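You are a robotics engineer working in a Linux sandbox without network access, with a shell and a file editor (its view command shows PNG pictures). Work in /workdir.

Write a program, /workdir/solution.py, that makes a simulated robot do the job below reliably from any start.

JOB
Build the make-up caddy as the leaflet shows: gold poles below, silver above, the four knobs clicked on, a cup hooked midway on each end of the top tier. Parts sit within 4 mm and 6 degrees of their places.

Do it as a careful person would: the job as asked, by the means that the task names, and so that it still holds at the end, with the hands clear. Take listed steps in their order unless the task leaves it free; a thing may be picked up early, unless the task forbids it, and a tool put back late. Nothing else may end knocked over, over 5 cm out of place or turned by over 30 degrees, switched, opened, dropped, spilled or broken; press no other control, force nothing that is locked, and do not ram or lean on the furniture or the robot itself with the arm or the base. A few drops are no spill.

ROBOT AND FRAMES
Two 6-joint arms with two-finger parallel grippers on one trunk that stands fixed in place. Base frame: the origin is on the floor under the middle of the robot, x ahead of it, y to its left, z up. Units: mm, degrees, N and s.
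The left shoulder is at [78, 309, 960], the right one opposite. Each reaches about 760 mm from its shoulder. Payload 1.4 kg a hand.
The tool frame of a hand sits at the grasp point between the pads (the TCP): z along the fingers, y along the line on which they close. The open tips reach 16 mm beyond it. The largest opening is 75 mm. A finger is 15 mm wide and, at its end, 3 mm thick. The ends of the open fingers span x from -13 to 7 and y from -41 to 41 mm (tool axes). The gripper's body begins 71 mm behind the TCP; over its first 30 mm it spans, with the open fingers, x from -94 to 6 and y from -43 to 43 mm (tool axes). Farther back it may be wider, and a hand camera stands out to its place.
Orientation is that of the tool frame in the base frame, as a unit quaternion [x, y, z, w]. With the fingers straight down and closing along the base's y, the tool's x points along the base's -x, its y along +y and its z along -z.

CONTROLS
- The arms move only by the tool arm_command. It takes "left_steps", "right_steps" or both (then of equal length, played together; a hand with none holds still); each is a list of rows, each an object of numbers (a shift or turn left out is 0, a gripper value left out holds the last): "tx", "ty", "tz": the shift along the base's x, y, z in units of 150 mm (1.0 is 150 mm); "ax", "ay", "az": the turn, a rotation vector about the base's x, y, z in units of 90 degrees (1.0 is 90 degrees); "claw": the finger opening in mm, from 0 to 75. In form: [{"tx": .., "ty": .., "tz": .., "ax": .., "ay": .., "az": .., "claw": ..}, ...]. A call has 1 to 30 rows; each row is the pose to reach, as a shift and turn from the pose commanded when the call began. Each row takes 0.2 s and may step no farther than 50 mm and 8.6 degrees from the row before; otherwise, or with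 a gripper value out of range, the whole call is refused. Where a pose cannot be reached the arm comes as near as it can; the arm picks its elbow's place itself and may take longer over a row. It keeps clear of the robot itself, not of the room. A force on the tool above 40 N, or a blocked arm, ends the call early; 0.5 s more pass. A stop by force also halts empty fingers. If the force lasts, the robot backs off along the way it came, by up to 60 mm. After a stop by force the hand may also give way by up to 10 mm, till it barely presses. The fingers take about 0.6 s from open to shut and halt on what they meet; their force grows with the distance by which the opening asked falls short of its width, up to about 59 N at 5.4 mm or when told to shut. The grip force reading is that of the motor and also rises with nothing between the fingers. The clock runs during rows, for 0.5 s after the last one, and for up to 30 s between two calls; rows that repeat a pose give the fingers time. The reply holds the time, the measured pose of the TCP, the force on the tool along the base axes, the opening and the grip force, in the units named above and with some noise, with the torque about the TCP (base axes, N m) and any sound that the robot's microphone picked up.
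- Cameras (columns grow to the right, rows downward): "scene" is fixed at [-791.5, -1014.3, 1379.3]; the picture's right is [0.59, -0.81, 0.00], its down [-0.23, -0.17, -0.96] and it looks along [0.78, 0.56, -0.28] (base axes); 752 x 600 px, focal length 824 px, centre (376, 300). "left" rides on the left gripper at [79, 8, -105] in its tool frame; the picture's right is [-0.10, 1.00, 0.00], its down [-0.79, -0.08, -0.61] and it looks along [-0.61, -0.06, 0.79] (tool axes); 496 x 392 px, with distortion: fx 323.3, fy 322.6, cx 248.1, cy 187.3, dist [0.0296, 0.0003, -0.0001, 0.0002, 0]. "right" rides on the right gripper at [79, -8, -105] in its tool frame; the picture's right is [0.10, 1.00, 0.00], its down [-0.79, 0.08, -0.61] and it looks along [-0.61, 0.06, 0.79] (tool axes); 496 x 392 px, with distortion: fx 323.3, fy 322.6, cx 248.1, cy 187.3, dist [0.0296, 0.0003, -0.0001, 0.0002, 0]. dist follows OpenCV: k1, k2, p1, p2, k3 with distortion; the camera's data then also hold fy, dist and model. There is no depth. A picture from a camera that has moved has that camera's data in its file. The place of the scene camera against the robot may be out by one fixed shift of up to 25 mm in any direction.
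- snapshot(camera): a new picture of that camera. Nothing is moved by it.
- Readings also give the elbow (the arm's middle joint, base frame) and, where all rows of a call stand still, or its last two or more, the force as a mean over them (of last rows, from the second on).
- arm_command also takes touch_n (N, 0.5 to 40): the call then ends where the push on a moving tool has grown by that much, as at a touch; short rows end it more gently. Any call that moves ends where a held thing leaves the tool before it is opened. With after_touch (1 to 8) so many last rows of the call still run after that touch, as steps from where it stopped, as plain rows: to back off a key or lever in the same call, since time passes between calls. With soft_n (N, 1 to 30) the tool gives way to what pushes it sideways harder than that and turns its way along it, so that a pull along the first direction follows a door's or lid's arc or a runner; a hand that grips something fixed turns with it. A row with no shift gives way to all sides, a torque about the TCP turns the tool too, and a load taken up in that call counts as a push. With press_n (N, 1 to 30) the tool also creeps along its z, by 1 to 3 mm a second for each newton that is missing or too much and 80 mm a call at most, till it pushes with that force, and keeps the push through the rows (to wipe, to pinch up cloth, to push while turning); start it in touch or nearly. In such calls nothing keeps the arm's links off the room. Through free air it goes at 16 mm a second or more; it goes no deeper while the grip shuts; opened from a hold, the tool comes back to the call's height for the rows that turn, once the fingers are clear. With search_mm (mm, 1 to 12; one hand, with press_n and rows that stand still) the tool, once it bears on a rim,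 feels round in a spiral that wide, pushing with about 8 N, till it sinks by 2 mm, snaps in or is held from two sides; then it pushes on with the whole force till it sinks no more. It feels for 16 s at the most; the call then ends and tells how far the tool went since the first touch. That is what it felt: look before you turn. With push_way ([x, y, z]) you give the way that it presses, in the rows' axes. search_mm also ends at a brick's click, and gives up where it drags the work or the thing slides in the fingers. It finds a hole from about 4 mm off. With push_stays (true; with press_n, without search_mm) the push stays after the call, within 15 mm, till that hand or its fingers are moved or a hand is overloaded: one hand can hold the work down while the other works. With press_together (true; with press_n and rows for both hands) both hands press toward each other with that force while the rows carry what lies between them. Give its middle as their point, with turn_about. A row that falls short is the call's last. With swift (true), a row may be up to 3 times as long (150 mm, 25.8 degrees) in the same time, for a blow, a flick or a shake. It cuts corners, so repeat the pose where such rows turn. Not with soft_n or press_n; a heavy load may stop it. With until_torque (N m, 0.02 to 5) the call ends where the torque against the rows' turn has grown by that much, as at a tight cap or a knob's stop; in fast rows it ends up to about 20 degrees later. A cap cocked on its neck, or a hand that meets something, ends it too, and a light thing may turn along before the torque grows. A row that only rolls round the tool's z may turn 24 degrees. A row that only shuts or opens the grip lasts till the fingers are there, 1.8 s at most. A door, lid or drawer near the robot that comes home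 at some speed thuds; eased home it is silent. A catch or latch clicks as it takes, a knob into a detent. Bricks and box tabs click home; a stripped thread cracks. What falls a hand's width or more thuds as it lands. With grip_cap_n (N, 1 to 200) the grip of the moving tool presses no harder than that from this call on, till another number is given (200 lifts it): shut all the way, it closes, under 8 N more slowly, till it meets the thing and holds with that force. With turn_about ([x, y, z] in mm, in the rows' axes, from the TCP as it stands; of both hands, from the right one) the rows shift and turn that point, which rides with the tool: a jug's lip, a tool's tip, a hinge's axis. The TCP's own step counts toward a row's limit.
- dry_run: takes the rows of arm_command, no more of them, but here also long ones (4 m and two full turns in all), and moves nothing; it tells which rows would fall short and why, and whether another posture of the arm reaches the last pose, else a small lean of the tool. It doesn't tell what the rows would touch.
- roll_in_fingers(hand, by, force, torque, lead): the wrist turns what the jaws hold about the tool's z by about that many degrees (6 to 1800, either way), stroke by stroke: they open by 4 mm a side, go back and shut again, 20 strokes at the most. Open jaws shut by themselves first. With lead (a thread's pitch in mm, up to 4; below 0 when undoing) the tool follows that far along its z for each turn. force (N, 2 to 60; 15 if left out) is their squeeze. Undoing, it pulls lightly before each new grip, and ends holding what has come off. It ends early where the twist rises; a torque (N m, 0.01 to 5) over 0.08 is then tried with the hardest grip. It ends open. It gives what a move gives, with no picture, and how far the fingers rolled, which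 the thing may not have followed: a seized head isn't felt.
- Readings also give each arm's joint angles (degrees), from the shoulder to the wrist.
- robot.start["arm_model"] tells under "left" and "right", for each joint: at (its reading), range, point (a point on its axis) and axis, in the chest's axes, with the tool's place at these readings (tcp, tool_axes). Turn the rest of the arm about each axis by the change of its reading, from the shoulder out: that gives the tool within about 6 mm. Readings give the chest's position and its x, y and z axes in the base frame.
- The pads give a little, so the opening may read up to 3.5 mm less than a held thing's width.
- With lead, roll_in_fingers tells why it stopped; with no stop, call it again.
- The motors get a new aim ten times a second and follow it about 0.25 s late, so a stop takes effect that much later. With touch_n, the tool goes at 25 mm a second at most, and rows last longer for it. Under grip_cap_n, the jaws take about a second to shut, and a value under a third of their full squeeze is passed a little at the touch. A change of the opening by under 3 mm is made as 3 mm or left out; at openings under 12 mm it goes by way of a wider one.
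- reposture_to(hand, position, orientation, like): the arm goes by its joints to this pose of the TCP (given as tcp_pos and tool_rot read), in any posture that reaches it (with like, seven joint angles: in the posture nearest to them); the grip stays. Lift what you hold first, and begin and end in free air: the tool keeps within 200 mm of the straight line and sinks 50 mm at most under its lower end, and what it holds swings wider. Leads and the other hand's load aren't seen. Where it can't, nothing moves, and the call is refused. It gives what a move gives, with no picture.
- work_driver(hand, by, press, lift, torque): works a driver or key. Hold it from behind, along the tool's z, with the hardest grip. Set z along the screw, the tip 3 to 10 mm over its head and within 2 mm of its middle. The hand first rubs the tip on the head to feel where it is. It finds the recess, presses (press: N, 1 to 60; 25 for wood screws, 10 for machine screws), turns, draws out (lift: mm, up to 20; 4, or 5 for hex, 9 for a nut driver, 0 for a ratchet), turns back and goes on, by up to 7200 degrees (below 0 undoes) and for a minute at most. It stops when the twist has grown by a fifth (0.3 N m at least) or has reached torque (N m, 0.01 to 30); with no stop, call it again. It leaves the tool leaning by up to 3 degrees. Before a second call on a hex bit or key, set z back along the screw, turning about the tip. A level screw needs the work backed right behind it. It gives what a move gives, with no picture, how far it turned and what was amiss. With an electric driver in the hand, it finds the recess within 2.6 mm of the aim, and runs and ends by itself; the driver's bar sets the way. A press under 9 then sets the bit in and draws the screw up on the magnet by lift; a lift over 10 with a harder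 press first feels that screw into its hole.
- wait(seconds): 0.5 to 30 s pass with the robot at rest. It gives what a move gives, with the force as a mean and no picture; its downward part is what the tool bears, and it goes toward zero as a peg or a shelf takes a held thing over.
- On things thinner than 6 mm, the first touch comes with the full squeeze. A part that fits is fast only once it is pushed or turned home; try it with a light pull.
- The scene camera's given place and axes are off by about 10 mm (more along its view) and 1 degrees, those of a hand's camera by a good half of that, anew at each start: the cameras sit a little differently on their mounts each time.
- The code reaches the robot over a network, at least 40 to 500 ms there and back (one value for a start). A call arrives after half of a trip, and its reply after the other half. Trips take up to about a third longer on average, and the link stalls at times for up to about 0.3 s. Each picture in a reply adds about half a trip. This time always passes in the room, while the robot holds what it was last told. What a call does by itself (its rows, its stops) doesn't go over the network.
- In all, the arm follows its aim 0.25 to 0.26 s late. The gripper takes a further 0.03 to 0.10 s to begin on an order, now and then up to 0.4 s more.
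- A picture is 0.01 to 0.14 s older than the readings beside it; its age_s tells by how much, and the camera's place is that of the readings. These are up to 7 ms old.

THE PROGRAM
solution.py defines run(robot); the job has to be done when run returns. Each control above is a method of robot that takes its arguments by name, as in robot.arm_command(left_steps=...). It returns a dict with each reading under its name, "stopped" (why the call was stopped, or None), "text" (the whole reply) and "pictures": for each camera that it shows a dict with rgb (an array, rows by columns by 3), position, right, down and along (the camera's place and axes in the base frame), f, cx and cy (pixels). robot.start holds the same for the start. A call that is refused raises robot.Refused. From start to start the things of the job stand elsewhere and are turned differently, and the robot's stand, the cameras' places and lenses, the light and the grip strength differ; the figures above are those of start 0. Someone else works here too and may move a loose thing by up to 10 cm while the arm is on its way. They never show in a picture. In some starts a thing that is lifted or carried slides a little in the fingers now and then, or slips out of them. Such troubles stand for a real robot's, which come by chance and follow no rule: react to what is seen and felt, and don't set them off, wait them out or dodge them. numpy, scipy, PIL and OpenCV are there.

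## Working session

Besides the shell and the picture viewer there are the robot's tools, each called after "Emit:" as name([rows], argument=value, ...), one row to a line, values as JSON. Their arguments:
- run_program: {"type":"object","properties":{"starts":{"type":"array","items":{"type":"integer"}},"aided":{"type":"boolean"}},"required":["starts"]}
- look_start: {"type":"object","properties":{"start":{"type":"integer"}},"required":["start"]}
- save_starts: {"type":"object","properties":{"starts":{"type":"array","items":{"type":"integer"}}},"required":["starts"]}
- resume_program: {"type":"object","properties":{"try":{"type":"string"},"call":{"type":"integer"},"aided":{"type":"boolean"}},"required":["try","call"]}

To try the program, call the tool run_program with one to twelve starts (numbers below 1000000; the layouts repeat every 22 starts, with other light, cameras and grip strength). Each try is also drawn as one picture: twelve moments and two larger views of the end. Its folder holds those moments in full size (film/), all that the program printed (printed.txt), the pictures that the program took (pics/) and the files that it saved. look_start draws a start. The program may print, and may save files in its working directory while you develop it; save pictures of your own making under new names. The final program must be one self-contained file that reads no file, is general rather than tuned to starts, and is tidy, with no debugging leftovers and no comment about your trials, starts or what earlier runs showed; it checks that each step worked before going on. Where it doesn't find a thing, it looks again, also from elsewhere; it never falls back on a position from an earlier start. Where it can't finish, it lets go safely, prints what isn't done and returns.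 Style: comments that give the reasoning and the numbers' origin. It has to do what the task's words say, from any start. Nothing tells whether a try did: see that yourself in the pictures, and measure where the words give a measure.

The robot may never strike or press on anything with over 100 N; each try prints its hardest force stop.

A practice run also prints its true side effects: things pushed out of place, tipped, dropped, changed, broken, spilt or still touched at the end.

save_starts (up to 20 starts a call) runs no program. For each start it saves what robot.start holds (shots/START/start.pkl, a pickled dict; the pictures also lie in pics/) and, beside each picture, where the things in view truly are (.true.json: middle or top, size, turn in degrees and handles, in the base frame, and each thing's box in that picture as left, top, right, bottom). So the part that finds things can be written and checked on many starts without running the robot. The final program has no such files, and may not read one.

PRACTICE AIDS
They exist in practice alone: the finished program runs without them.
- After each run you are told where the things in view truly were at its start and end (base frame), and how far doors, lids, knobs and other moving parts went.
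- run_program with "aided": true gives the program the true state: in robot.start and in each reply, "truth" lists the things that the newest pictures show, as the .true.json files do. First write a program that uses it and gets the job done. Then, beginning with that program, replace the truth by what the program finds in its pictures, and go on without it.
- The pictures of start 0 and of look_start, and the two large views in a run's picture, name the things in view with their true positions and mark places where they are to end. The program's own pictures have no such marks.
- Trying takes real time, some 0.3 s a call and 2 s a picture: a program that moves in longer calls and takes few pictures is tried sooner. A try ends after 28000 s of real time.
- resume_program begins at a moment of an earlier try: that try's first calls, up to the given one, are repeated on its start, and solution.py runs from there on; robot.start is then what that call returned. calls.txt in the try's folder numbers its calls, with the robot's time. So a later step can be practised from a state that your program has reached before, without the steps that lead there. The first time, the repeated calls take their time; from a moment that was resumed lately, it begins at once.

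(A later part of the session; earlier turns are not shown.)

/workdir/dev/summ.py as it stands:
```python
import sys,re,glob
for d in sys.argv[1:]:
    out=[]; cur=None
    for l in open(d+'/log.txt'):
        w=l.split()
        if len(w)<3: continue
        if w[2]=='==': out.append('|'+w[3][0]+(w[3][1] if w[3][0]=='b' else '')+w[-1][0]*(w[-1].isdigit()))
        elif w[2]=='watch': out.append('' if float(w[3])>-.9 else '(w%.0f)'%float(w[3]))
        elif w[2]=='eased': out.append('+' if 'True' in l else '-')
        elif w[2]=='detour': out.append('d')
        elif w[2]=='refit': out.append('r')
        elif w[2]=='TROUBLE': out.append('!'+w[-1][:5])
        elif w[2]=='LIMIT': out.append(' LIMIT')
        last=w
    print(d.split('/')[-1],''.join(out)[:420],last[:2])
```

Emit:
run_program(starts=[35,36,40,27,47,51,52,70,46,50], aided=true)

```text
start 35: the program ran to its end; ended at 1316 s after 1137 calls; force stops 0; side effects: none; picture: runs/019_start35/film.png
truly, at the start (base frame, mm): pink caddy base middle [656.0, -104.0, 775.0], turned 15.0 degrees; white caddy tier middle [649.0, 242.0, 767.0], turned 88.0 degrees; white caddy tier middle [658.0, -432.0, 767.0], turned 73.0 degrees; long gold pole middle [452.0, 246.0, 813.0], turned -91.0 degrees; short silver pole middle [439.0, -444.0, 797.0], turned -91.0 degrees; long gold pole middle [451.0, 194.0, 813.0], turned -91.0 degrees; short silver pole middle [440.0, -392.0, 797.0], turned -91.0 degrees; long gold pole middle [450.0, 142.0, 813.0], turned -91.0 degrees; short silver pole middle [441.0, -340.0, 797.0], turned -91.0 degrees; long gold pole middle [449.0, 90.0, 813.0], turned -91.0 degrees; short silver pole middle [442.0, -288.0, 797.0], turned -91.0 degrees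; pink hanging cup middle [526.0, 79.0, 776.0], turned -22.0 degrees; pink hanging cup middle [532.0, -353.0, 776.0], turned -171.0 degrees; pink ball knob middle [532.0, 231.0, 764.0], turned -56.0 degrees; pink ball knob middle [662.0, 7.0, 764.0], turned -165.0 degrees; pink ball knob middle [484.0, -236.0, 764.0], turned -59.0 degrees
truly, at the end (base frame, mm): pink caddy base middle [463.0, -44.0, 775.0], turned 89.0 degrees; white caddy tier middle [463.0, -44.0, 877.0], turned 89.0 degrees; white caddy tier middle [463.0, -44.0, 955.0], turned 89.0 degrees; long gold pole middle [512.0, 43.0, 833.0], turned -62.0 degrees; short silver pole middle [510.0, -132.0, 919.0], turned -120.0 degrees; long gold pole middle [416.0, 44.0, 833.0], turned -91.0 degrees; short silver pole middle [512.0, 43.0, 919.0], turned -92.0 degrees; long gold pole middle [414.0, -131.0, 833.0], turned -76.0 degrees; short silver pole middle [416.0, 44.0, 920.0], turned -106.0 degrees; long gold pole middle [510.0, -133.0, 833.0], turned -134.0 degrees; short silver pole middle [413.0, -131.0, 919.0], turned -120.0 degrees; pink hanging cup middle [463.0, 70.0, 948.0], turned 179.0 degrees; pink hanging cup middle [461.0, -157.0, 948.0], turned -1.0 degrees; pink ball knob middle [512.0, 43.0, 973.0], turned 88.0 degrees; pink ball knob middle [510.0, -132.0, 973.0], turned -111.0 degrees; pink ball knob middle [413.0, -131.0, 973.0], turned 177.0 degrees
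filled 17 {'knob 3': 1, 'cup 2': 1} t 1316

start 36: the program ran to its end; ended at 1933 s after 1681 calls; force stops 0; side effects: none; picture: runs/019_start36/film.png
truly, at the start (base frame, mm): pink caddy base middle [547.0, -136.0, 775.0], turned 79.0 degrees; white caddy tier middle [580.0, 179.0, 767.0], turned 64.0 degrees; white caddy tier middle [548.0, -364.0, 767.0], turned -87.0 degrees; long gold pole middle [319.0, 236.0, 813.0], turned -87.0 degrees; short silver pole middle [352.0, -453.0, 797.0], turned -87.0 degrees; long gold pole middle [321.0, 184.0, 813.0], turned -87.0 degrees; short silver pole middle [349.0, -401.0, 797.0], turned -87.0 degrees; long gold pole middle [324.0, 132.0, 813.0], turned -87.0 degrees; short silver pole middle [347.0, -349.0, 797.0], turned -87.0 degrees; long gold pole middle [326.0, 80.0, 813.0], turned -87.0 degrees; short silver pole middle [344.0, -297.0, 797.0], turned -87.0 degrees; pink hanging cup middle [338.0, -1.0, 776.0], turned 159.0 degrees; pink hanging cup middle [423.0, -334.0, 776.0], turned -95.0 degrees; pink ball knob middle [395.0, 85.0, 764.0], turned 136.0 degrees; pink ball knob middle [394.0, 23.0, 764.0], turned -87.0 degrees; pink ball knob middle [423.0, -237.0, 764.0], turned 130.0 degrees
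truly, at the end (base frame, mm): pink caddy base middle [423.0, -46.0, 775.0], turned 91.0 degrees; white caddy tier middle [422.0, -46.0, 956.0], turned 90.0 degrees; white caddy tier middle [423.0, -46.0, 877.0], turned -89.0 degrees; long gold pole middle [469.0, 43.0, 833.0], turned -57.0 degrees; short silver pole middle [466.0, -134.0, 920.0], turned -98.0 degrees; long gold pole middle [373.0, 41.0, 833.0], turned -75.0 degrees; short silver pole middle [373.0, 41.0, 919.0], turned -89.0 degrees; long gold pole middle [377.0, -135.0, 833.0], turned -86.0 degrees; long gold pole middle [474.0, -133.0, 833.0], turned -133.0 degrees; short silver pole middle [470.0, 42.0, 920.0], turned -25.0 degrees; pink hanging cup middle [421.0, 67.0, 948.0], turned -180.0 degrees; pink hanging cup middle [423.0, -159.0, 949.0], turned 0.0 degrees; pink ball knob middle [470.0, 42.0, 973.0], turned -147.0 degrees; pink ball knob middle [373.0, 41.0, 973.0], turned 95.0 degrees; pink ball knob middle [424.0, -237.0, 764.0], turned 130.0 degrees; pink ball knob middle [374.0, -134.0, 973.0], turned -86.0 degrees
filled 16 {'knob 1': 8, 'knob 4': 1} t 1933

start 40: the program ran to its end; ended at 1436 s after 992 calls; force stops 0; side effects: none; picture: runs/019_start40/film.png
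truly, at the start (base frame, mm): pink caddy base middle [499.0, 97.0, 775.0], turned 43.0 degrees; white caddy tier middle [482.0, 324.0, 767.0], turned -90.0 degrees; white caddy tier middle [466.0, -277.0, 767.0], turned 91.0 degrees; short silver pole middle [279.0, -285.0, 797.0], turned -90.0 degrees; long gold pole middle [282.0, 353.0, 813.0], turned -90.0 degrees; short silver pole middle [279.0, -233.0, 797.0], turned -90.0 degrees; long gold pole middle [282.0, 301.0, 813.0], turned -90.0 degrees; short silver pole middle [280.0, -181.0, 797.0], turned -90.0 degrees; long gold pole middle [281.0, 249.0, 813.0], turned -90.0 degrees; short silver pole middle [280.0, -129.0, 797.0], turned -90.0 degrees; pink hanging cup middle [357.0, 265.0, 776.0], turned 90.0 degrees; pink hanging cup middle [359.0, -201.0, 776.0], turned 0.0 degrees; pink ball knob middle [387.0, 413.0, 764.0], turned 75.0 degrees; pink ball knob middle [241.0, 130.0, 763.0], turned -130.0 degrees; pink ball knob middle [318.0, -126.0, 764.0], turned -1.0 degrees; pink ball knob middle [451.0, -60.0, 764.0], turned -153.0 degrees
truly, at the end (base frame, mm): pink caddy base middle [430.0, -1.0, 775.0], turned 90.0 degrees; white caddy tier middle [430.0, -1.0, 955.0], turned -90.0 degrees; white caddy tier middle [430.0, -1.0, 877.0], turned 90.0 degrees; short silver pole middle [478.0, -89.0, 919.0], turned -136.0 degrees; long gold pole middle [382.0, 87.0, 833.0], turned -122.0 degrees; short silver pole middle [382.0, -89.0, 919.0], turned -165.0 degrees; long gold pole middle [382.0, -89.0, 833.0], turned -90.0 degrees; short silver pole middle [382.0, 86.0, 919.0], turned -45.0 degrees; long gold pole middle [478.0, -89.0, 833.0], turned -134.0 degrees; pink hanging cup middle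 [429.0, 112.0, 948.0], turned -180.0 degrees; pink hanging cup middle [431.0, -114.0, 948.0], turned 0.0 degrees; pink ball knob middle [382.0, -88.0, 973.0], turned 178.0 degrees; pink ball knob middle [477.0, 87.0, 973.0], turned 179.0 degrees; pink ball knob middle [382.0, 86.0, 973.0], turned -81.0 degrees; pink ball knob middle [478.0, -90.0, 973.0], turned -168.0 degrees
filled 17 {} t 1435

start 27: the program ran to its end; ended at 1237 s after 1046 calls; force stops 0; side effects: none; picture: runs/019_start27/film.png
truly, at the start (base frame, mm): pink caddy base middle [635.0, 3.0, 775.0], turned 75.0 degrees; white caddy tier middle [649.0, 247.0, 767.0], turned -120.0 degrees; white caddy tier middle [616.0, -338.0, 767.0], turned 107.0 degrees; long gold pole middle [426.0, 365.0, 813.0], turned -91.0 degrees; short silver pole middle [411.0, -324.0, 797.0], turned -91.0 degrees; long gold pole middle [425.0, 313.0, 813.0], turned -91.0 degrees; short silver pole middle [412.0, -272.0, 797.0], turned -91.0 degrees; long gold pole middle [424.0, 261.0, 813.0], turned -91.0 degrees; short silver pole middle [413.0, -220.0, 797.0], turned -91.0 degrees; long gold pole middle [423.0, 209.0, 813.0], turned -91.0 degrees; short silver pole middle [415.0, -168.0, 797.0], turned -91.0 degrees; pink hanging cup middle [511.0, 263.0, 776.0], turned -169.0 degrees; pink hanging cup middle [458.0, -354.0, 776.0], turned 101.0 degrees; pink ball knob middle [468.0, 141.0, 764.0], turned 121.0 degrees; pink ball knob middle [457.0, 330.0, 764.0], turned 1.0 degrees; pink ball knob middle [494.0, -118.0, 764.0], turned 75.0 degrees
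truly, at the end (base frame, mm): pink caddy base middle [429.0, 2.0, 775.0], turned 88.0 degrees; white caddy tier middle [429.0, 2.0, 955.0], turned -92.0 degrees; white caddy tier middle [430.0, 2.0, 877.0], turned 88.0 degrees; long gold pole middle [480.0, 88.0, 833.0], turned -93.0 degrees; short silver pole middle [379.0, -85.0, 919.0], turned -75.0 degrees; long gold pole middle [384.0, 91.0, 833.0], turned -108.0 degrees; short silver pole middle [384.0, 91.0, 919.0], turned -31.0 degrees; short silver pole middle [480.0, 88.0, 919.0], turned -47.0 degrees; long gold pole middle [475.0, -88.0, 833.0], turned -105.0 degrees; short silver pole middle [474.0, -87.0, 919.0], turned -62.0 degrees; pink hanging cup middle [431.0, 115.0, 948.0], turned 178.0 degrees; pink hanging cup middle [426.0, -111.0, 948.0], turned -2.0 degrees; pink ball knob middle [474.0, -87.0, 973.0], turned 162.0 degrees; pink ball knob middle [384.0, 91.0, 973.0], turned 80.0 degrees; pink ball knob middle [379.0, -85.0, 973.0], turned -165.0 degrees; pink ball knob middle [480.0, 88.0, 973.0], turned 167.0 degrees
filled 17 {'knob 4': 1} t 1236

start 47: the program ran to its end; ended at 1575 s after 1305 calls; force stops 0; side effects: none; picture: runs/019_start47/film.png
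truly, at the start (base frame, mm): pink caddy base middle [505.0, 47.0, 775.0], turned 104.0 degrees; white caddy tier middle [662.0, 255.0, 766.0], turned -167.0 degrees; white caddy tier middle [620.0, -190.0, 767.0], turned -81.0 degrees; long gold pole middle [373.0, 395.0, 813.0], turned -87.0 degrees; short silver pole middle [407.0, -294.0, 797.0], turned -87.0 degrees; long gold pole middle [375.0, 343.0, 813.0], turned -87.0 degrees; short silver pole middle [405.0, -242.0, 797.0], turned -87.0 degrees; long gold pole middle [378.0, 292.0, 813.0], turned -87.0 degrees; short silver pole middle [402.0, -190.0, 797.0], turned -87.0 degrees; long gold pole middle [380.0, 240.0, 813.0], turned -87.0 degrees; short silver pole middle [399.0, -138.0, 797.0], turned -87.0 degrees; pink hanging cup middle [632.0, 132.0, 776.0], turned 61.0 degrees; pink hanging cup middle [458.0, -168.0, 776.0], turned 116.0 degrees; pink ball knob middle [409.0, 448.0, 754.0], turned 108.0 degrees; pink ball knob middle [452.0, 307.0, 764.0], turned -32.0 degrees; pink ball knob middle [382.0, -20.0, 764.0], turned -148.0 degrees
truly, at the end (base frame, mm): pink caddy base middle [427.0, 3.0, 775.0], turned 93.0 degrees; white caddy tier middle [428.0, 3.0, 955.0], turned 93.0 degrees; white caddy tier middle [428.0, 3.0, 877.0], turned -87.0 degrees; long gold pole middle [471.0, 93.0, 833.0], turned -84.0 degrees; short silver pole middle [480.0, -82.0, 919.0], turned -116.0 degrees; long gold pole middle [375.0, 89.0, 833.0], turned -99.0 degrees; short silver pole middle [376.0, 89.0, 919.0], turned -101.0 degrees; long gold pole middle [383.0, -87.0, 833.0], turned -71.0 degrees; short silver pole middle [471.0, 93.0, 919.0], turned -119.0 degrees; short silver pole middle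 [384.0, -87.0, 919.0], turned -162.0 degrees; pink hanging cup middle [422.0, 116.0, 948.0], turned -177.0 degrees; pink hanging cup middle [432.0, -110.0, 948.0], turned 3.0 degrees; pink ball knob middle [376.0, 89.0, 973.0], turned 58.0 degrees; pink ball knob middle [471.0, 93.0, 973.0], turned 149.0 degrees; pink ball knob middle [480.0, -82.0, 973.0], turned 160.0 degrees; pink ball knob middle [384.0, -87.0, 973.0], turned 13.0 degrees
filled 17 {'knob 2': 2, 'knob 4': 2, 'cup 1': 1} t 1575

start 51: the program ran to its end; ended at 1238 s after 1000 calls; force stops 0; side effects: none; picture: runs/019_start51/film.png
truly, at the start (base frame, mm): pink caddy base middle [505.0, -156.0, 775.0], turned 27.0 degrees; white caddy tier middle [567.0, 123.0, 766.0], turned 16.0 degrees; white caddy tier middle [509.0, -499.0, 767.0], turned -79.0 degrees; long gold pole middle [282.0, 203.0, 813.0], turned -89.0 degrees; short silver pole middle [295.0, -487.0, 797.0], turned -89.0 degrees; long gold pole middle [283.0, 151.0, 813.0], turned -89.0 degrees; short silver pole middle [294.0, -435.0, 797.0], turned -89.0 degrees; long gold pole middle [284.0, 99.0, 813.0], turned -89.0 degrees; short silver pole middle [293.0, -383.0, 797.0], turned -89.0 degrees; long gold pole middle [285.0, 47.0, 813.0], turned -89.0 degrees; short silver pole middle [292.0, -331.0, 797.0], turned -89.0 degrees; pink hanging cup middle [339.0, 131.0, 776.0], turned 36.0 degrees; pink hanging cup middle [342.0, -440.0, 776.0], turned 155.0 degrees; pink ball knob middle [350.0, 272.0, 755.0], turned -12.0 degrees; pink ball knob middle [389.0, 192.0, 764.0], turned 132.0 degrees; pink ball knob middle [236.0, -263.0, 758.0], turned -126.0 degrees
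truly, at the end (base frame, mm): pink caddy base middle [444.0, -77.0, 775.0], turned 91.0 degrees; white caddy tier middle [445.0, -76.0, 955.0], turned -89.0 degrees; white caddy tier middle [444.0, -77.0, 877.0], turned -89.0 degrees; short silver pole middle [494.0, -164.0, 919.0], turned -89.0 degrees; long gold pole middle [395.0, 11.0, 833.0], turned -60.0 degrees; short silver pole middle [398.0, -165.0, 919.0], turned -74.0 degrees; long gold pole middle [397.0, -165.0, 833.0], turned -104.0 degrees; short silver pole middle [395.0, 11.0, 919.0], turned -104.0 degrees; long gold pole middle [493.0, -164.0, 833.0], turned -148.0 degrees; pink hanging cup middle [446.0, -189.0, 948.0], turned 1.0 degrees; pink hanging cup middle [445.0, 37.0, 948.0], turned -179.0 degrees; pink ball knob middle [398.0, -165.0, 973.0], turned 77.0 degrees; pink ball knob middle [491.0, 12.0, 973.0], turned -176.0 degrees; pink ball knob middle [395.0, 11.0, 973.0], turned -168.0 degrees; pink ball knob middle [494.0, -164.0, 973.0], turned 178.0 degrees; green work board middle [403.0, -140.0, 758.0], turned -89.0 degrees
filled 17 {'knob 3': 1} t 1237

start 52: the program ran to its end; ended at 1329 s after 1100 calls; force stops 0; side effects: none; picture: runs/019_start52/film.png
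truly, at the start (base frame, mm): pink caddy base middle [621.0, -58.0, 775.0], turned -9.0 degrees; white caddy tier middle [759.0, 192.0, 767.0], turned 152.0 degrees; white caddy tier middle [699.0, -309.0, 767.0], turned -72.0 degrees; short silver pole middle [484.0, -374.0, 797.0], turned -89.0 degrees; long gold pole middle [476.0, 264.0, 813.0], turned -89.0 degrees; short silver pole middle [483.0, -322.0, 797.0], turned -89.0 degrees; long gold pole middle [476.0, 212.0, 813.0], turned -89.0 degrees; short silver pole middle [482.0, -270.0, 797.0], turned -89.0 degrees; long gold pole middle [477.0, 160.0, 813.0], turned -89.0 degrees; short silver pole middle [482.0, -218.0, 797.0], turned -89.0 degrees; pink hanging cup middle [554.0, 305.0, 776.0], turned 107.0 degrees; pink hanging cup middle [558.0, -260.0, 776.0], turned -59.0 degrees; pink ball knob middle [589.0, 179.0, 764.0], turned -29.0 degrees; pink ball knob middle [435.0, 223.0, 764.0], turned -68.0 degrees; pink ball knob middle [508.0, -166.0, 764.0], turned 164.0 degrees; pink ball knob middle [429.0, -165.0, 761.0], turned -160.0 degrees
truly, at the end (base frame, mm): pink caddy base middle [495.0, 2.0, 775.0], turned -89.0 degrees; white caddy tier middle [496.0, 1.0, 955.0], turned 91.0 degrees; white caddy tier middle [496.0, 2.0, 877.0], turned -89.0 degrees; long gold pole middle [543.0, 91.0, 833.0], turned -77.0 degrees; short silver pole middle [545.0, -85.0, 919.0], turned -102.0 degrees; long gold pole middle [447.0, 89.0, 833.0], turned -77.0 degrees; short silver pole middle [447.0, 89.0, 919.0], turned -104.0 degrees; long gold pole middle [449.0, -87.0, 833.0], turned -75.0 degrees; short silver pole middle [449.0, -87.0, 919.0], turned -118.0 degrees; long gold pole middle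 [545.0, -85.0, 833.0], turned -120.0 degrees; short silver pole middle [542.0, 91.0, 919.0], turned -59.0 degrees; pink hanging cup middle [495.0, 115.0, 948.0], turned -179.0 degrees; pink hanging cup middle [497.0, -112.0, 948.0], turned 1.0 degrees; pink ball knob middle [542.0, 91.0, 973.0], turned 106.0 degrees; pink ball knob middle [447.0, 89.0, 973.0], turned 144.0 degrees; pink ball knob middle [449.0, -87.0, 973.0], turned 172.0 degrees
filled 17 {'knob 2': 1} t 1328

start 70: the program ran to its end; ended at 1823 s after 1216 calls; force stops 0; side effects: none; picture: runs/019_start70/film.png
truly, at the start (base frame, mm): pink caddy base middle [590.0, -57.0, 775.0], turned -88.0 degrees; white caddy tier middle [577.0, 236.0, 767.0], turned -2.0 degrees; white caddy tier middle [641.0, -321.0, 767.0], turned -88.0 degrees; long gold pole middle [417.0, 281.0, 813.0], turned -88.0 degrees; short silver pole middle [444.0, -409.0, 797.0], turned -88.0 degrees; long gold pole middle [419.0, 229.0, 813.0], turned -88.0 degrees; short silver pole middle [442.0, -357.0, 797.0], turned -88.0 degrees; long gold pole middle [421.0, 177.0, 813.0], turned -88.0 degrees; short silver pole middle [440.0, -305.0, 797.0], turned -88.0 degrees; long gold pole middle [423.0, 125.0, 813.0], turned -88.0 degrees; short silver pole middle [438.0, -253.0, 797.0], turned -88.0 degrees; pink hanging cup middle [699.0, 53.0, 776.0], turned -55.0 degrees; pink hanging cup middle [399.0, -360.0, 776.0], turned -179.0 degrees; pink ball knob middle [442.0, 325.0, 759.0], turned 87.0 degrees; pink ball knob middle [479.0, 79.0, 764.0], turned 123.0 degrees; pink ball knob middle [478.0, -200.0, 764.0], turned 6.0 degrees
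truly, at the end (base frame, mm): pink caddy base middle [444.0, -9.0, 775.0], turned -88.0 degrees; white caddy tier middle [444.0, -9.0, 877.0], turned -88.0 degrees; white caddy tier middle [444.0, -9.0, 955.0], turned -88.0 degrees; long gold pole middle [489.0, 81.0, 833.0], turned -44.0 degrees; long gold pole middle [393.0, 77.0, 833.0], turned -103.0 degrees; short silver pole middle [399.0, -98.0, 919.0], turned -71.0 degrees; long gold pole middle [399.0, -98.0, 833.0], turned -56.0 degrees; short silver pole middle [393.0, 78.0, 919.0], turned -43.0 degrees; long gold pole middle [495.0, -95.0, 833.0], turned -100.0 degrees; short silver pole middle [489.0, 81.0, 919.0], turned -56.0 degrees; pink hanging cup middle [440.0, 104.0, 948.0], turned -178.0 degrees; pink hanging cup middle [449.0, -122.0, 948.0], turned 2.0 degrees; pink ball knob middle [489.0, 81.0, 973.0], turned 94.0 degrees; pink ball knob middle [495.0, -95.0, 973.0], turned 169.0 degrees; pink ball knob middle [393.0, 78.0, 973.0], turned 102.0 degrees; pink ball knob middle [399.0, -98.0, 973.0], turned -178.0 degrees
filled 17 {'knob 3': 2} t 1822

start 46: the program ran to its end; ended at 1617 s after 1112 calls; force stops 0; side effects: none; picture: runs/019_start46/film.png
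truly, at the start (base frame, mm): pink caddy base middle [507.0, 22.0, 771.0], turned -179.0 degrees; white caddy tier middle [500.0, 259.0, 767.0], turned -91.0 degrees; white caddy tier middle [532.0, -325.0, 767.0], turned 89.0 degrees; long gold pole middle [302.0, 343.0, 813.0], turned -91.0 degrees; short silver pole middle [289.0, -347.0, 797.0], turned -91.0 degrees; long gold pole middle [301.0, 291.0, 813.0], turned -91.0 degrees; short silver pole middle [290.0, -295.0, 797.0], turned -91.0 degrees; long gold pole middle [300.0, 239.0, 813.0], turned -91.0 degrees; short silver pole middle [291.0, -243.0, 797.0], turned -91.0 degrees; long gold pole middle [299.0, 187.0, 813.0], turned -91.0 degrees; short silver pole middle [292.0, -191.0, 797.0], turned -91.0 degrees; pink hanging cup middle [214.0, 240.0, 764.0], turned 71.0 degrees; pink hanging cup middle [355.0, -349.0, 776.0], turned 75.0 degrees; pink ball knob middle [364.0, 441.0, 755.0], turned -87.0 degrees; pink ball knob middle [382.0, 161.0, 764.0], turned 132.0 degrees; pink ball knob middle [607.0, -159.0, 755.0], turned 113.0 degrees
truly, at the end (base frame, mm): pink caddy base middle [421.0, 0.0, 775.0], turned -91.0 degrees; white caddy tier middle [422.0, 1.0, 877.0], turned -91.0 degrees; white caddy tier middle [421.0, 0.0, 955.0], turned 89.0 degrees; long gold pole middle [471.0, 87.0, 833.0], turned -62.0 degrees; short silver pole middle [468.0, -88.0, 919.0], turned -120.0 degrees; long gold pole middle [375.0, 89.0, 833.0], turned -106.0 degrees; short silver pole middle [371.0, -87.0, 919.0], turned -151.0 degrees; long gold pole middle [371.0, -87.0, 833.0], turned -74.0 degrees; short silver pole middle [375.0, 89.0, 919.0], turned -46.0 degrees; long gold pole middle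 [468.0, -89.0, 833.0], turned -103.0 degrees; short silver pole middle [471.0, 87.0, 919.0], turned -61.0 degrees; pink hanging cup middle [423.0, 113.0, 948.0], turned 179.0 degrees; pink hanging cup middle [419.0, -113.0, 948.0], turned -1.0 degrees; pink ball knob middle [375.0, 89.0, 973.0], turned 159.0 degrees; pink ball knob middle [471.0, 87.0, 973.0], turned -163.0 degrees; pink ball knob middle [371.0, -87.0, 973.0], turned 35.0 degrees
filled 17 {'knob 3': 1, 'knob 4': 1, 'cup 1': 1} t 1616

start 50: the program ran to its end; ended at 1348 s after 1040 calls; force stops 0; side effects: none; picture: runs/019_start50/film.png
truly, at the start (base frame, mm): pink caddy base middle [508.0, 46.0, 775.0], turned -3.0 degrees; white caddy tier middle [624.0, 229.0, 766.0], turned -157.0 degrees; white caddy tier middle [531.0, -303.0, 767.0], turned -91.0 degrees; long gold pole middle [343.0, 311.0, 813.0], turned -91.0 degrees; short silver pole middle [329.0, -379.0, 797.0], turned -91.0 degrees; long gold pole middle [342.0, 259.0, 813.0], turned -91.0 degrees; short silver pole middle [330.0, -327.0, 797.0], turned -91.0 degrees; long gold pole middle [341.0, 207.0, 813.0], turned -91.0 degrees; short silver pole middle [331.0, -275.0, 797.0], turned -91.0 degrees; long gold pole middle [340.0, 155.0, 813.0], turned -91.0 degrees; short silver pole middle [332.0, -223.0, 797.0], turned -91.0 degrees; pink hanging cup middle [408.0, 195.0, 776.0], turned -63.0 degrees; pink hanging cup middle [411.0, -296.0, 776.0], turned -1.0 degrees; pink ball knob middle [463.0, 273.0, 764.0], turned 123.0 degrees; pink ball knob middle [342.0, 118.0, 764.0], turned 51.0 degrees; pink ball knob middle [677.0, -65.0, 754.0], turned -166.0 degrees
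truly, at the end (base frame, mm): pink caddy base middle [421.0, 3.0, 775.0], turned -91.0 degrees; white caddy tier middle [422.0, 2.0, 955.0], turned 89.0 degrees; white caddy tier middle [422.0, 3.0, 877.0], turned -91.0 degrees; long gold pole middle [471.0, 89.0, 833.0], turned -48.0 degrees; long gold pole middle [375.0, 92.0, 833.0], turned -16.0 degrees; short silver pole middle [372.0, -85.0, 919.0], turned -135.0 degrees; long gold pole middle [372.0, -84.0, 833.0], turned -74.0 degrees; short silver pole middle [375.0, 92.0, 919.0], turned -106.0 degrees; long gold pole middle [468.0, -86.0, 833.0], turned -102.0 degrees; short silver pole middle [471.0, 89.0, 919.0], turned -62.0 degrees; pink hanging cup middle [424.0, 116.0, 948.0], turned 179.0 degrees; pink hanging cup middle [420.0, -111.0, 948.0], turned -1.0 degrees; pink ball knob middle [375.0, 92.0, 973.0], turned 76.0 degrees; pink ball knob middle [468.0, -86.0, 973.0], turned 177.0 degrees; pink ball knob middle [471.0, 89.0, 973.0], turned 146.0 degrees; pink ball knob middle [372.0, -85.0, 973.0], turned -83.0 degrees
filled 17 {'knob 2': 2} t 1347
```

```bash
cd /workdir; python3 dev/summ.py runs/019_start* | cut -c1-260; grep TROUBLE runs/019_start*/log.txt | sed 's/runs\/019_start//; s/\/log.txt//; s/TROUBLE//'
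```

```text
019_start27 |baddd|g1+|g2+|g3+|g4+|l+|s1+|s2+|s3+|s4+|u+|k1+|k2+|k3+|k4r!finge|k4d+|c1+|c2+ ['1046', '1236']
019_start35 |baddr|g1d+|g2+|g3+|g4r+|l+|s1+|s2+|s3+|s4+|u+|k1+|k2+|k3!finge|k3(w-2)+|k4d+|c1ddrr+|c2r!wasr|c2+ ['1137', '1316']
019_start36 |baddd|g1+|g2+|g3+|g4+|l+|s1+|s2+|s3+|s4+|u+|k1r(w-2)!itsel|k1----!home|k1dr(w-1)rr-r---!home|k1r----!home|k1!itsel|k1d(w-1)r----!home|k1--r--!home|k1drr---r-!home|k2+|k3r+|k4!finge|k4-+|c1+|c2r+ ['1681', '1933']
019_start40 |bad|g1+|g2+|g3r+|g4r+|l+|s1d+|s2+|s3+|s4+|u+|k1+|k2+|k3-+|k4(w-2)+|c1rr+|c2rr+ ['992', '1435']
019_start46 |badd|g1+|g2+|g3+|g4+|l+|s1+|s2+|s3+|s4+|u+|k1+|k2r+|k3!knob|k3+|k4d(w-2)!finge|k4dr+|c1!itsel|c1+|c2r+ ['1112', '1616']
019_start47 |bad|g1+|g2-+|g3+|g4-+|l+|s1+|s2+|s3+|s4+|u+|k1(w-2)+|k2!finge|k2-!finge|k2d+|k3+|k4d!knob|k4!knob|k4+|c1dd!cup|c1dr+|c2r+ ['1305', '1575']
019_start50 |badrd|g1r+|g2+|g3+|g4+|lr+|s1+|s2+|s3+|s4+|u+|k1+|k2r!finge|k2(w-3)-!finge|k2dr+|k3+|k4dr+|c1r+|c2r+ ['1040', '1347']
019_start51 |bad|g1+|g2+|g3rr+|g4+|l+|s1+|s2+|s3+|s4+|u+|k1+|k2-+|k3r!finge|k3drr+|k4+|c1+|c2+ ['1000', '1237']
019_start52 |badr|g1+|g2+|g3+|g4+|lr+|s1+|s2+|s3+|s4+|ur+|k1+|k2!hand|k2+|k3ddd+|k4d+|c1+|c2+ ['1100', '1328']
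019_start70 |badrd|g1dr+|g2+|g3+|g4+|l+|s1+|s2+|s3+|s4+|u+|k1+|k2rr+|k3rr--!finge|k3(w-2)!finge|k3d+|k4d+|c1dd+|c2r+ ['1216', '1822']
27:864 1029  knob 4 the knob has shifted in the fingers
35:818 926  knob 3 the knob has shifted in the fingers
35:1048 1199  cup 2 the cup is not where it was
36:688 814  knob 1 the left arm was held back from the robot itself
36:785 915  knob 1 the knob does not go home
36:910 1038  knob 1 the knob does not go home
36:1022 1165  knob 1 the knob does not go home
36:1049 1196  knob 1 the left arm was held back from the robot itself
36:1187 1362  knob 1 the knob does not go home
36:1301 1495  knob 1 the knob does not go home
36:1427 1634  knob 1 the knob does not go home
36:1525 1751  knob 4 the knob has shifted in the fingers
46:771 1095  knob 3 the hand does not get down to the knob
46:921 1340  knob 4 the knob has shifted in the fingers
46:1005 1459  cup 1 the left arm was held back from the robot itself
47:755 879  knob 2 the knob has shifted in the fingers
47:778 896  knob 2 the knob has shifted in the fingers
47:948 1097  knob 4 the hand does not get down to the knob
47:984 1150  knob 4 the hand does not get down to the knob
47:1126 1347  cup 1 the hand does not get down to the cup
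50:715 925  knob 2 the knob has shifted in the fingers
50:741 958  knob 2 the knob has shifted in the fingers
51:747 880  knob 3 the knob has shifted in the fingers
52:685 830  knob 2 the knob slipped out of the left hand
70:872 1308  knob 3 the knob has shifted in the fingers
70:885 1333  knob 3 the knob has shifted in the fingers
```

```bash
cd /workdir; awk '/== knob 1/{f=1} f' runs/019_start36/log.txt | grep -v "merit\|push\|watched" | head -150 | cut -c1-170
```

```text
647 764 == knob 1
647 764  direct (2.52 3.65 2.59 2.53) left
651 773     refit knob 0.58 62 0.75 63 0.00 10.25
651 773     look ((knob 0.71))
651 773   pick knob [0.1 0.2 0.9 0.1 -0.0 -0.1]
655 777     look ((knob 0.78))
655 777   pick knob [-0.1 -0.1 1.8 0.3 -0.1 0.0]
658 781   at [0.4 -0.3 0.1 0.0 0.6 -0.2] [0.0 0.0 0.2]
659 782   width 19.40 21.00
661 784     look ((knob 0.91))
661 784   held [0.6 -0.0 -0.8 0.1 0.6 -0.5] 19.40
661 784   watch -2.06 225 [-94.2 -227.2 115.0] False
664 786     look ((tier 0.82))
668 792     look ((knob 0.69) (tier 0.81))
668 792   hover [-0.9 -0.5 1.1 0.2 0.5 -0.5]
674 798     look ((knob 0.69) (tier 0.78))
674 798   gap 12 [0.4 0.0 21.5 -0.1 0.8 0.0] [-0.3 -0.2 0.1 -0.1 0.9 0.0]
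679 802     look ((knob 0.73) (tier 0.83))
679 802   gap 3 [0.8 -0.5 14.6 -0.6 -0.8 -0.0] [-0.3 -0.3 -0.2 -0.3 -0.5 -0.0]
688 814 TROUBLE knob 1 the left arm was held back from the robot itself
689 814 done knob 1 cpu 175.66 rss 368
691 817 == knob 1
691 817  direct (1.80) left
691 817   watch -0.18 176 [-178.0 -197.2 142.1] False
694 819     look ((tier 0.78))
698 824     look ((knob 0.69) (tier 0.88))
698 824   hover [-0.9 0.1 1.3 -0.1 -0.5 -0.0]
703 828     look ((knob 0.68) (tier 0.72))
703 828   gap 12 [0.5 -0.0 19.2 0.2 -0.2 0.0] [0.1 0.2 -0.3 0.3 0.0 0.0]
708 832     look ((knob 0.66) (tier 0.79))
708 832   gap 3 [-0.2 0.5 11.5 0.1 0.1 0.0] [-0.3 0.5 -0.5 0.2 0.0 0.0]
713 838   eased [-1.0 -1.1 8.2 -0.2 0.2 -0.0] [1.0 -1.3 0.4] False 
713 838   missed [-1.0 -1.1 8.2 -0.2 0.2 -0.0] [1.0 -1.3 0.4]
716 839     look ((knob 0.70) (tier 0.75))
716 839   hover [-0.9 0.1 0.9 -0.1 0.3 -0.2]
718 839     look ((knob 0.68) (tier 0.75))
718 839   gap 12 [-0.6 0.1 21.0 0.3 0.4 0.0] [0.0 0.1 0.1 0.0 -0.0 -0.0]
723 845     look ((knob 0.72) (tier 0.87))
723 845   gap 3 [1.4 0.0 13.0 -0.4 -0.6 -0.0] [-0.2 -0.2 -0.2 -0.3 -0.2 -0.0]
736 866   eased [-0.8 -0.8 1.1 -0.5 -0.1 -0.0] [-3.0 1.7 -0.4] False 
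736 866   missed [-0.8 -0.8 1.1 -0.5 -0.1 -0.0] [-3.0 1.7 -0.4]
740 868     look ((knob 0.60) (tier 0.90))
740 868   hover [-1.5 0.0 1.0 -0.3 2.8 -0.2]
743 871     look ((knob 0.65) (tier 0.84))
743 871   gap 12 [-0.3 -0.5 20.8 1.0 -0.0 0.0] [-0.5 -0.0 -0.2 0.4 0.1 0.0]
748 874     look ((knob 0.68) (tier 0.92))
748 874   gap 3 [-0.4 -1.7 13.1 -0.7 -0.1 -0.0] [0.2 0.1 0.3 -0.3 -0.1 -0.0]
762 894   eased [1.2 -1.3 6.4 -0.2 -0.6 -0.0] [-0.9 1.9 -1.0] False 
762 894   missed [1.2 -1.3 6.4 -0.2 -0.6 -0.0] [-0.9 1.9 -1.0]
766 896     look ((knob 0.74) (tier 0.85))
766 896   hover [-1.9 -0.1 1.4 -1.0 3.5 -0.8]
769 899     look ((knob 0.71) (tier 0.84))
769 899   gap 12 [-1.6 -0.6 20.1 0.4 0.4 0.0] [0.1 -0.3 -0.5 0.0 -0.0 0.0]
774 903     look ((knob 0.67) (tier 0.91))
774 903   gap 3 [-1.1 -1.6 14.0 -0.4 -0.3 -0.0] [0.4 0.4 -0.1 -0.1 -0.0 -0.0]
783 913   eased [-0.8 -0.9 6.1 0.1 0.1 0.0] [-1.7 1.2 -0.3] False 
783 913   missed [-0.8 -0.9 6.1 0.1 0.1 0.0] [-1.7 1.2 -0.3]
785 915 TROUBLE knob 1 the knob does not go home
786 915 done knob 1 cpu 189.71 rss 368
787 916 == knob 1
787 916  detour 3.10 left [566.1 186.3 761.3]
799 933   down [-0.7 -1.3 -0.3 -1.1 -0.3 -0.1] [-1.8 3.3 10.8]
803 938     refit knob 0.48 62 0.59 63 0.00 6.41
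803 938     look ((knob 0.58))
803 938   rests [3.6 0.3 0.8 0.2 0.4 -3.5]
803 938  direct (2.69) left
806 941     look ((knob 0.81))
806 941   pick knob [-0.3 -0.6 0.8 0.1 0.1 -0.4]
810 944     look ((knob 0.82))
810 944   pick knob [-0.2 -0.6 1.4 0.4 0.1 -0.5]
816 950   at [-0.8 -0.7 1.2 0.0 -0.2 -0.1] [-1.7 -0.9 0.6]
817 952   width 19.40 21.00
820 954     look ((knob 0.92))
820 954   held [0.2 0.0 0.1 -0.0 -0.4 0.3] 19.40
820 954   watch -1.25 172 [-342.2 -46.6 60.5] False
823 958     look ((tier 0.82))
827 964     refit knob 0.57 69 0.68 68 0.00 7.57
827 964     look ((knob 0.65) (tier 0.87))
827 964   hover [-1.5 -0.3 3.1 -0.1 -1.7 0.3]
832 970     kept knob 0.51 69 0.58 69 0.86 5.00
832 970     look ((knob 0.51) (tier 0.89))
832 970   gap 12 [-0.4 0.9 19.3 0.3 -0.0 0.0] [0.4 0.1 -1.4 0.0 -0.1 0.0]
837 974     refit knob 0.59 68 0.73 67 0.54 9.59
837 974     look ((knob 0.70) (tier 0.92))
837 974   gap 3 [-1.8 -1.8 14.5 -0.8 -1.1 0.0] [-1.5 -0.0 0.2 -0.5 -1.1 0.0]
841 978     look ((knob 0.68) (tier 0.83))
841 978   gap 3 [-0.0 0.9 12.8 0.1 -0.3 0.0] [-0.8 0.1 -0.0 0.1 -0.2 0.0]
846 984   eased [1.6 -0.7 7.8 -0.3 -0.3 0.0] [-0.6 1.5 -0.7] False 
846 984   missed [1.6 -0.7 7.8 -0.3 -0.3 0.0] [-0.6 1.5 -0.7]
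849 985     kept knob 0.57 67 0.59 66 1.66 1.57
849 985     look ((knob 0.56) (tier 0.89))
849 985   hover [-1.2 -0.5 3.2 -0.1 -4.5 -0.0]
851 985     refit knob 0.54 65 0.64 67 0.53 6.72
851 985     look ((knob 0.62) (tier 0.65))
851 985   gap 12 [3.3 -0.8 22.3 -0.9 -2.6 0.0] [1.2 -0.2 0.2 -0.3 -1.0 0.0]
856 992     look ((knob 0.70) (tier 0.89))
856 992   gap 3 [-1.1 -0.4 9.6 -0.2 0.1 -0.0] [-1.2 0.1 -1.4 -0.0 0.1 -0.0]
860 994     look ((knob 0.71) (tier 0.75))
860 994   gap 3 [0.2 -0.4 16.1 -0.3 0.1 -0.0] [0.1 0.4 0.1 0.0 0.0 0.0]
867 1002   eased [1.6 0.5 9.8 -0.0 -0.2 0.0] [0.9 -0.7 0.8] False 
867 1002   missed [1.6 0.5 9.8 -0.0 -0.2 0.0] [0.9 -0.7 0.8]
870 1003     look ((knob 0.67) (tier 0.88))
870 1003   hover [-1.3 -0.5 3.2 -0.2 -3.8 -0.3]
874 1006     look ((knob 0.64) (tier 0.74))
874 1006   gap 12 [-1.6 -1.2 20.6 -0.0 -0.0 0.0] [-0.8 -0.1 -0.4 -0.0 0.0 -0.0]
878 1009     look ((knob 0.69) (tier 0.91))
878 1009   gap 3 [-0.6 0.1 11.0 -0.0 -0.8 0.0] [0.0 1.2 -0.6 -0.0 -0.9 0.0]
882 1012     look ((knob 0.73) (tier 0.91))
882 1012   gap 3 [-1.7 0.4 7.8 0.9 1.2 -0.0] [0.1 0.4 -0.5 0.5 1.1 -0.0]
886 1015     look ((knob 0.72) (tier 0.92))
886 1015   gap 3 [-0.8 -1.1 12.5 -0.2 -0.1 -0.0] [-0.0 -0.1 0.0 -0.0 -0.0 -0.0]
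890 1021   eased [0.7 -1.1 11.8 -0.1 -0.4 0.0] [-1.3 2.3 -0.9] False 
890 1021   missed [0.7 -1.1 11.8 -0.1 -0.4 0.0] [-1.3 2.3 -0.9]
893 1022     look ((knob 0.66) (tier 0.91))
893 1022   hover [-1.4 -0.6 3.4 -1.6 -3.4 -1.4]
897 1025     kept knob 0.63 68 0.63 68 1.71 0.00
897 1025     look ((knob 0.62) (tier 0.87))
897 1025   gap 12 [-1.7 0.4 21.5 -0.5 0.3 -0.0] [0.2 0.1 -1.0 -0.2 0.3 -0.0]
902 1030     look ((knob 0.65) (tier 0.91))
902 1030   gap 3 [-1.6 0.3 12.4 -0.6 -1.4 0.0] [0.1 0.3 -0.3 -0.2 -1.2 0.0]
906 1033     look ((knob 0.68) (tier 0.81))
906 1033   gap 3 [-2.0 1.4 12.4 0.3 -0.3 0.0] [-0.2 0.1 0.3 0.0 -0.5 0.0]
909 1037   eased [-1.7 1.8 8.4 0.2 -0.1 0.0] [-1.2 2.4 -0.7] False 
909 1037   missed [-1.7 1.8 8.4 0.2 -0.1 0.0] [-1.2 2.4 -0.7]
910 1038 TROUBLE knob 1 the knob does not go home
911 1038 done knob 1 cpu 214.11 rss 368
912 1039 == knob 1
912 1039  direct (1.73) left
912 1039   watch -0.16 185 [-222.4 -75.0 68.4] True
917 1046     look ((tier 0.84))
921 1051     look ((knob 0.70) (tier 0.71))
921 1051   hover [-0.3 0.4 -0.6 0.5 0.9 0.5]
926 1055     look ((knob 0.72) (tier 0.75))
926 1055   gap 12 [0.4 1.2 21.4 0.8 -0.2 0.0] [0.9 0.9 -0.4 0.8 -0.2 0.0]
931 1059     refit knob 0.56 87 0.67 85 0.57 9.13
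931 1059     look ((knob 0.65) (tier 0.77))
931 1059   gap 3 [-0.6 -0.4 11.9 1.7 0.3 0.0] [-1.1 0.5 -0.8 1.8 0.4 0.0]
934 1062     look ((knob 0.62) (tier 0.82))
934 1062   gap 3 [-0.0 0.9 11.2 0.6 0.0 0.0] [-0.2 0.4 -0.6 0.4 0.1 0.0]
947 1082   eased [-0.1 -1.7 5.0 -0.7 -0.5 0.0] [-2.2 0.7 -0.9] False 
947 1082   missed [-0.1 -1.7 5.0 -0.7 -0.5 0.0] [-2.2 0.7 -0.9]
950 1083     look ((knob 0.73) (tier 0.80))
950 1083   hover [-1.1 -0.5 -1.5 -0.9 5.6 0.4]
952 1083     look ((knob 0.71) (tier 0.77))
952 1083   gap 12 [0.6 -0.7 21.9 1.5 -0.4 0.0] [0.1 -0.0 0.1 0.2 -0.0 0.0]
957 1088     look ((knob 0.72) (tier 0.88))
957 1088   gap 3 [-1.2 -0.0 9.9 0.2 0.3 -0.0] [-0.7 -0.1 -1.9 0.4 0.1 0.0]
960 1090     look ((knob 0.68) (tier 0.88))
960 1090   gap 3 [-0.5 -0.1 12.7 -0.1 -0.0 -0.0] [-0.2 -0.1 -0.1 0.2 0.1 -0.0]
972 1110   eased [0.7 -1.3 2.0 -0.4 -0.2 0.0] [-3.2 1.3 -0.2] False 
```

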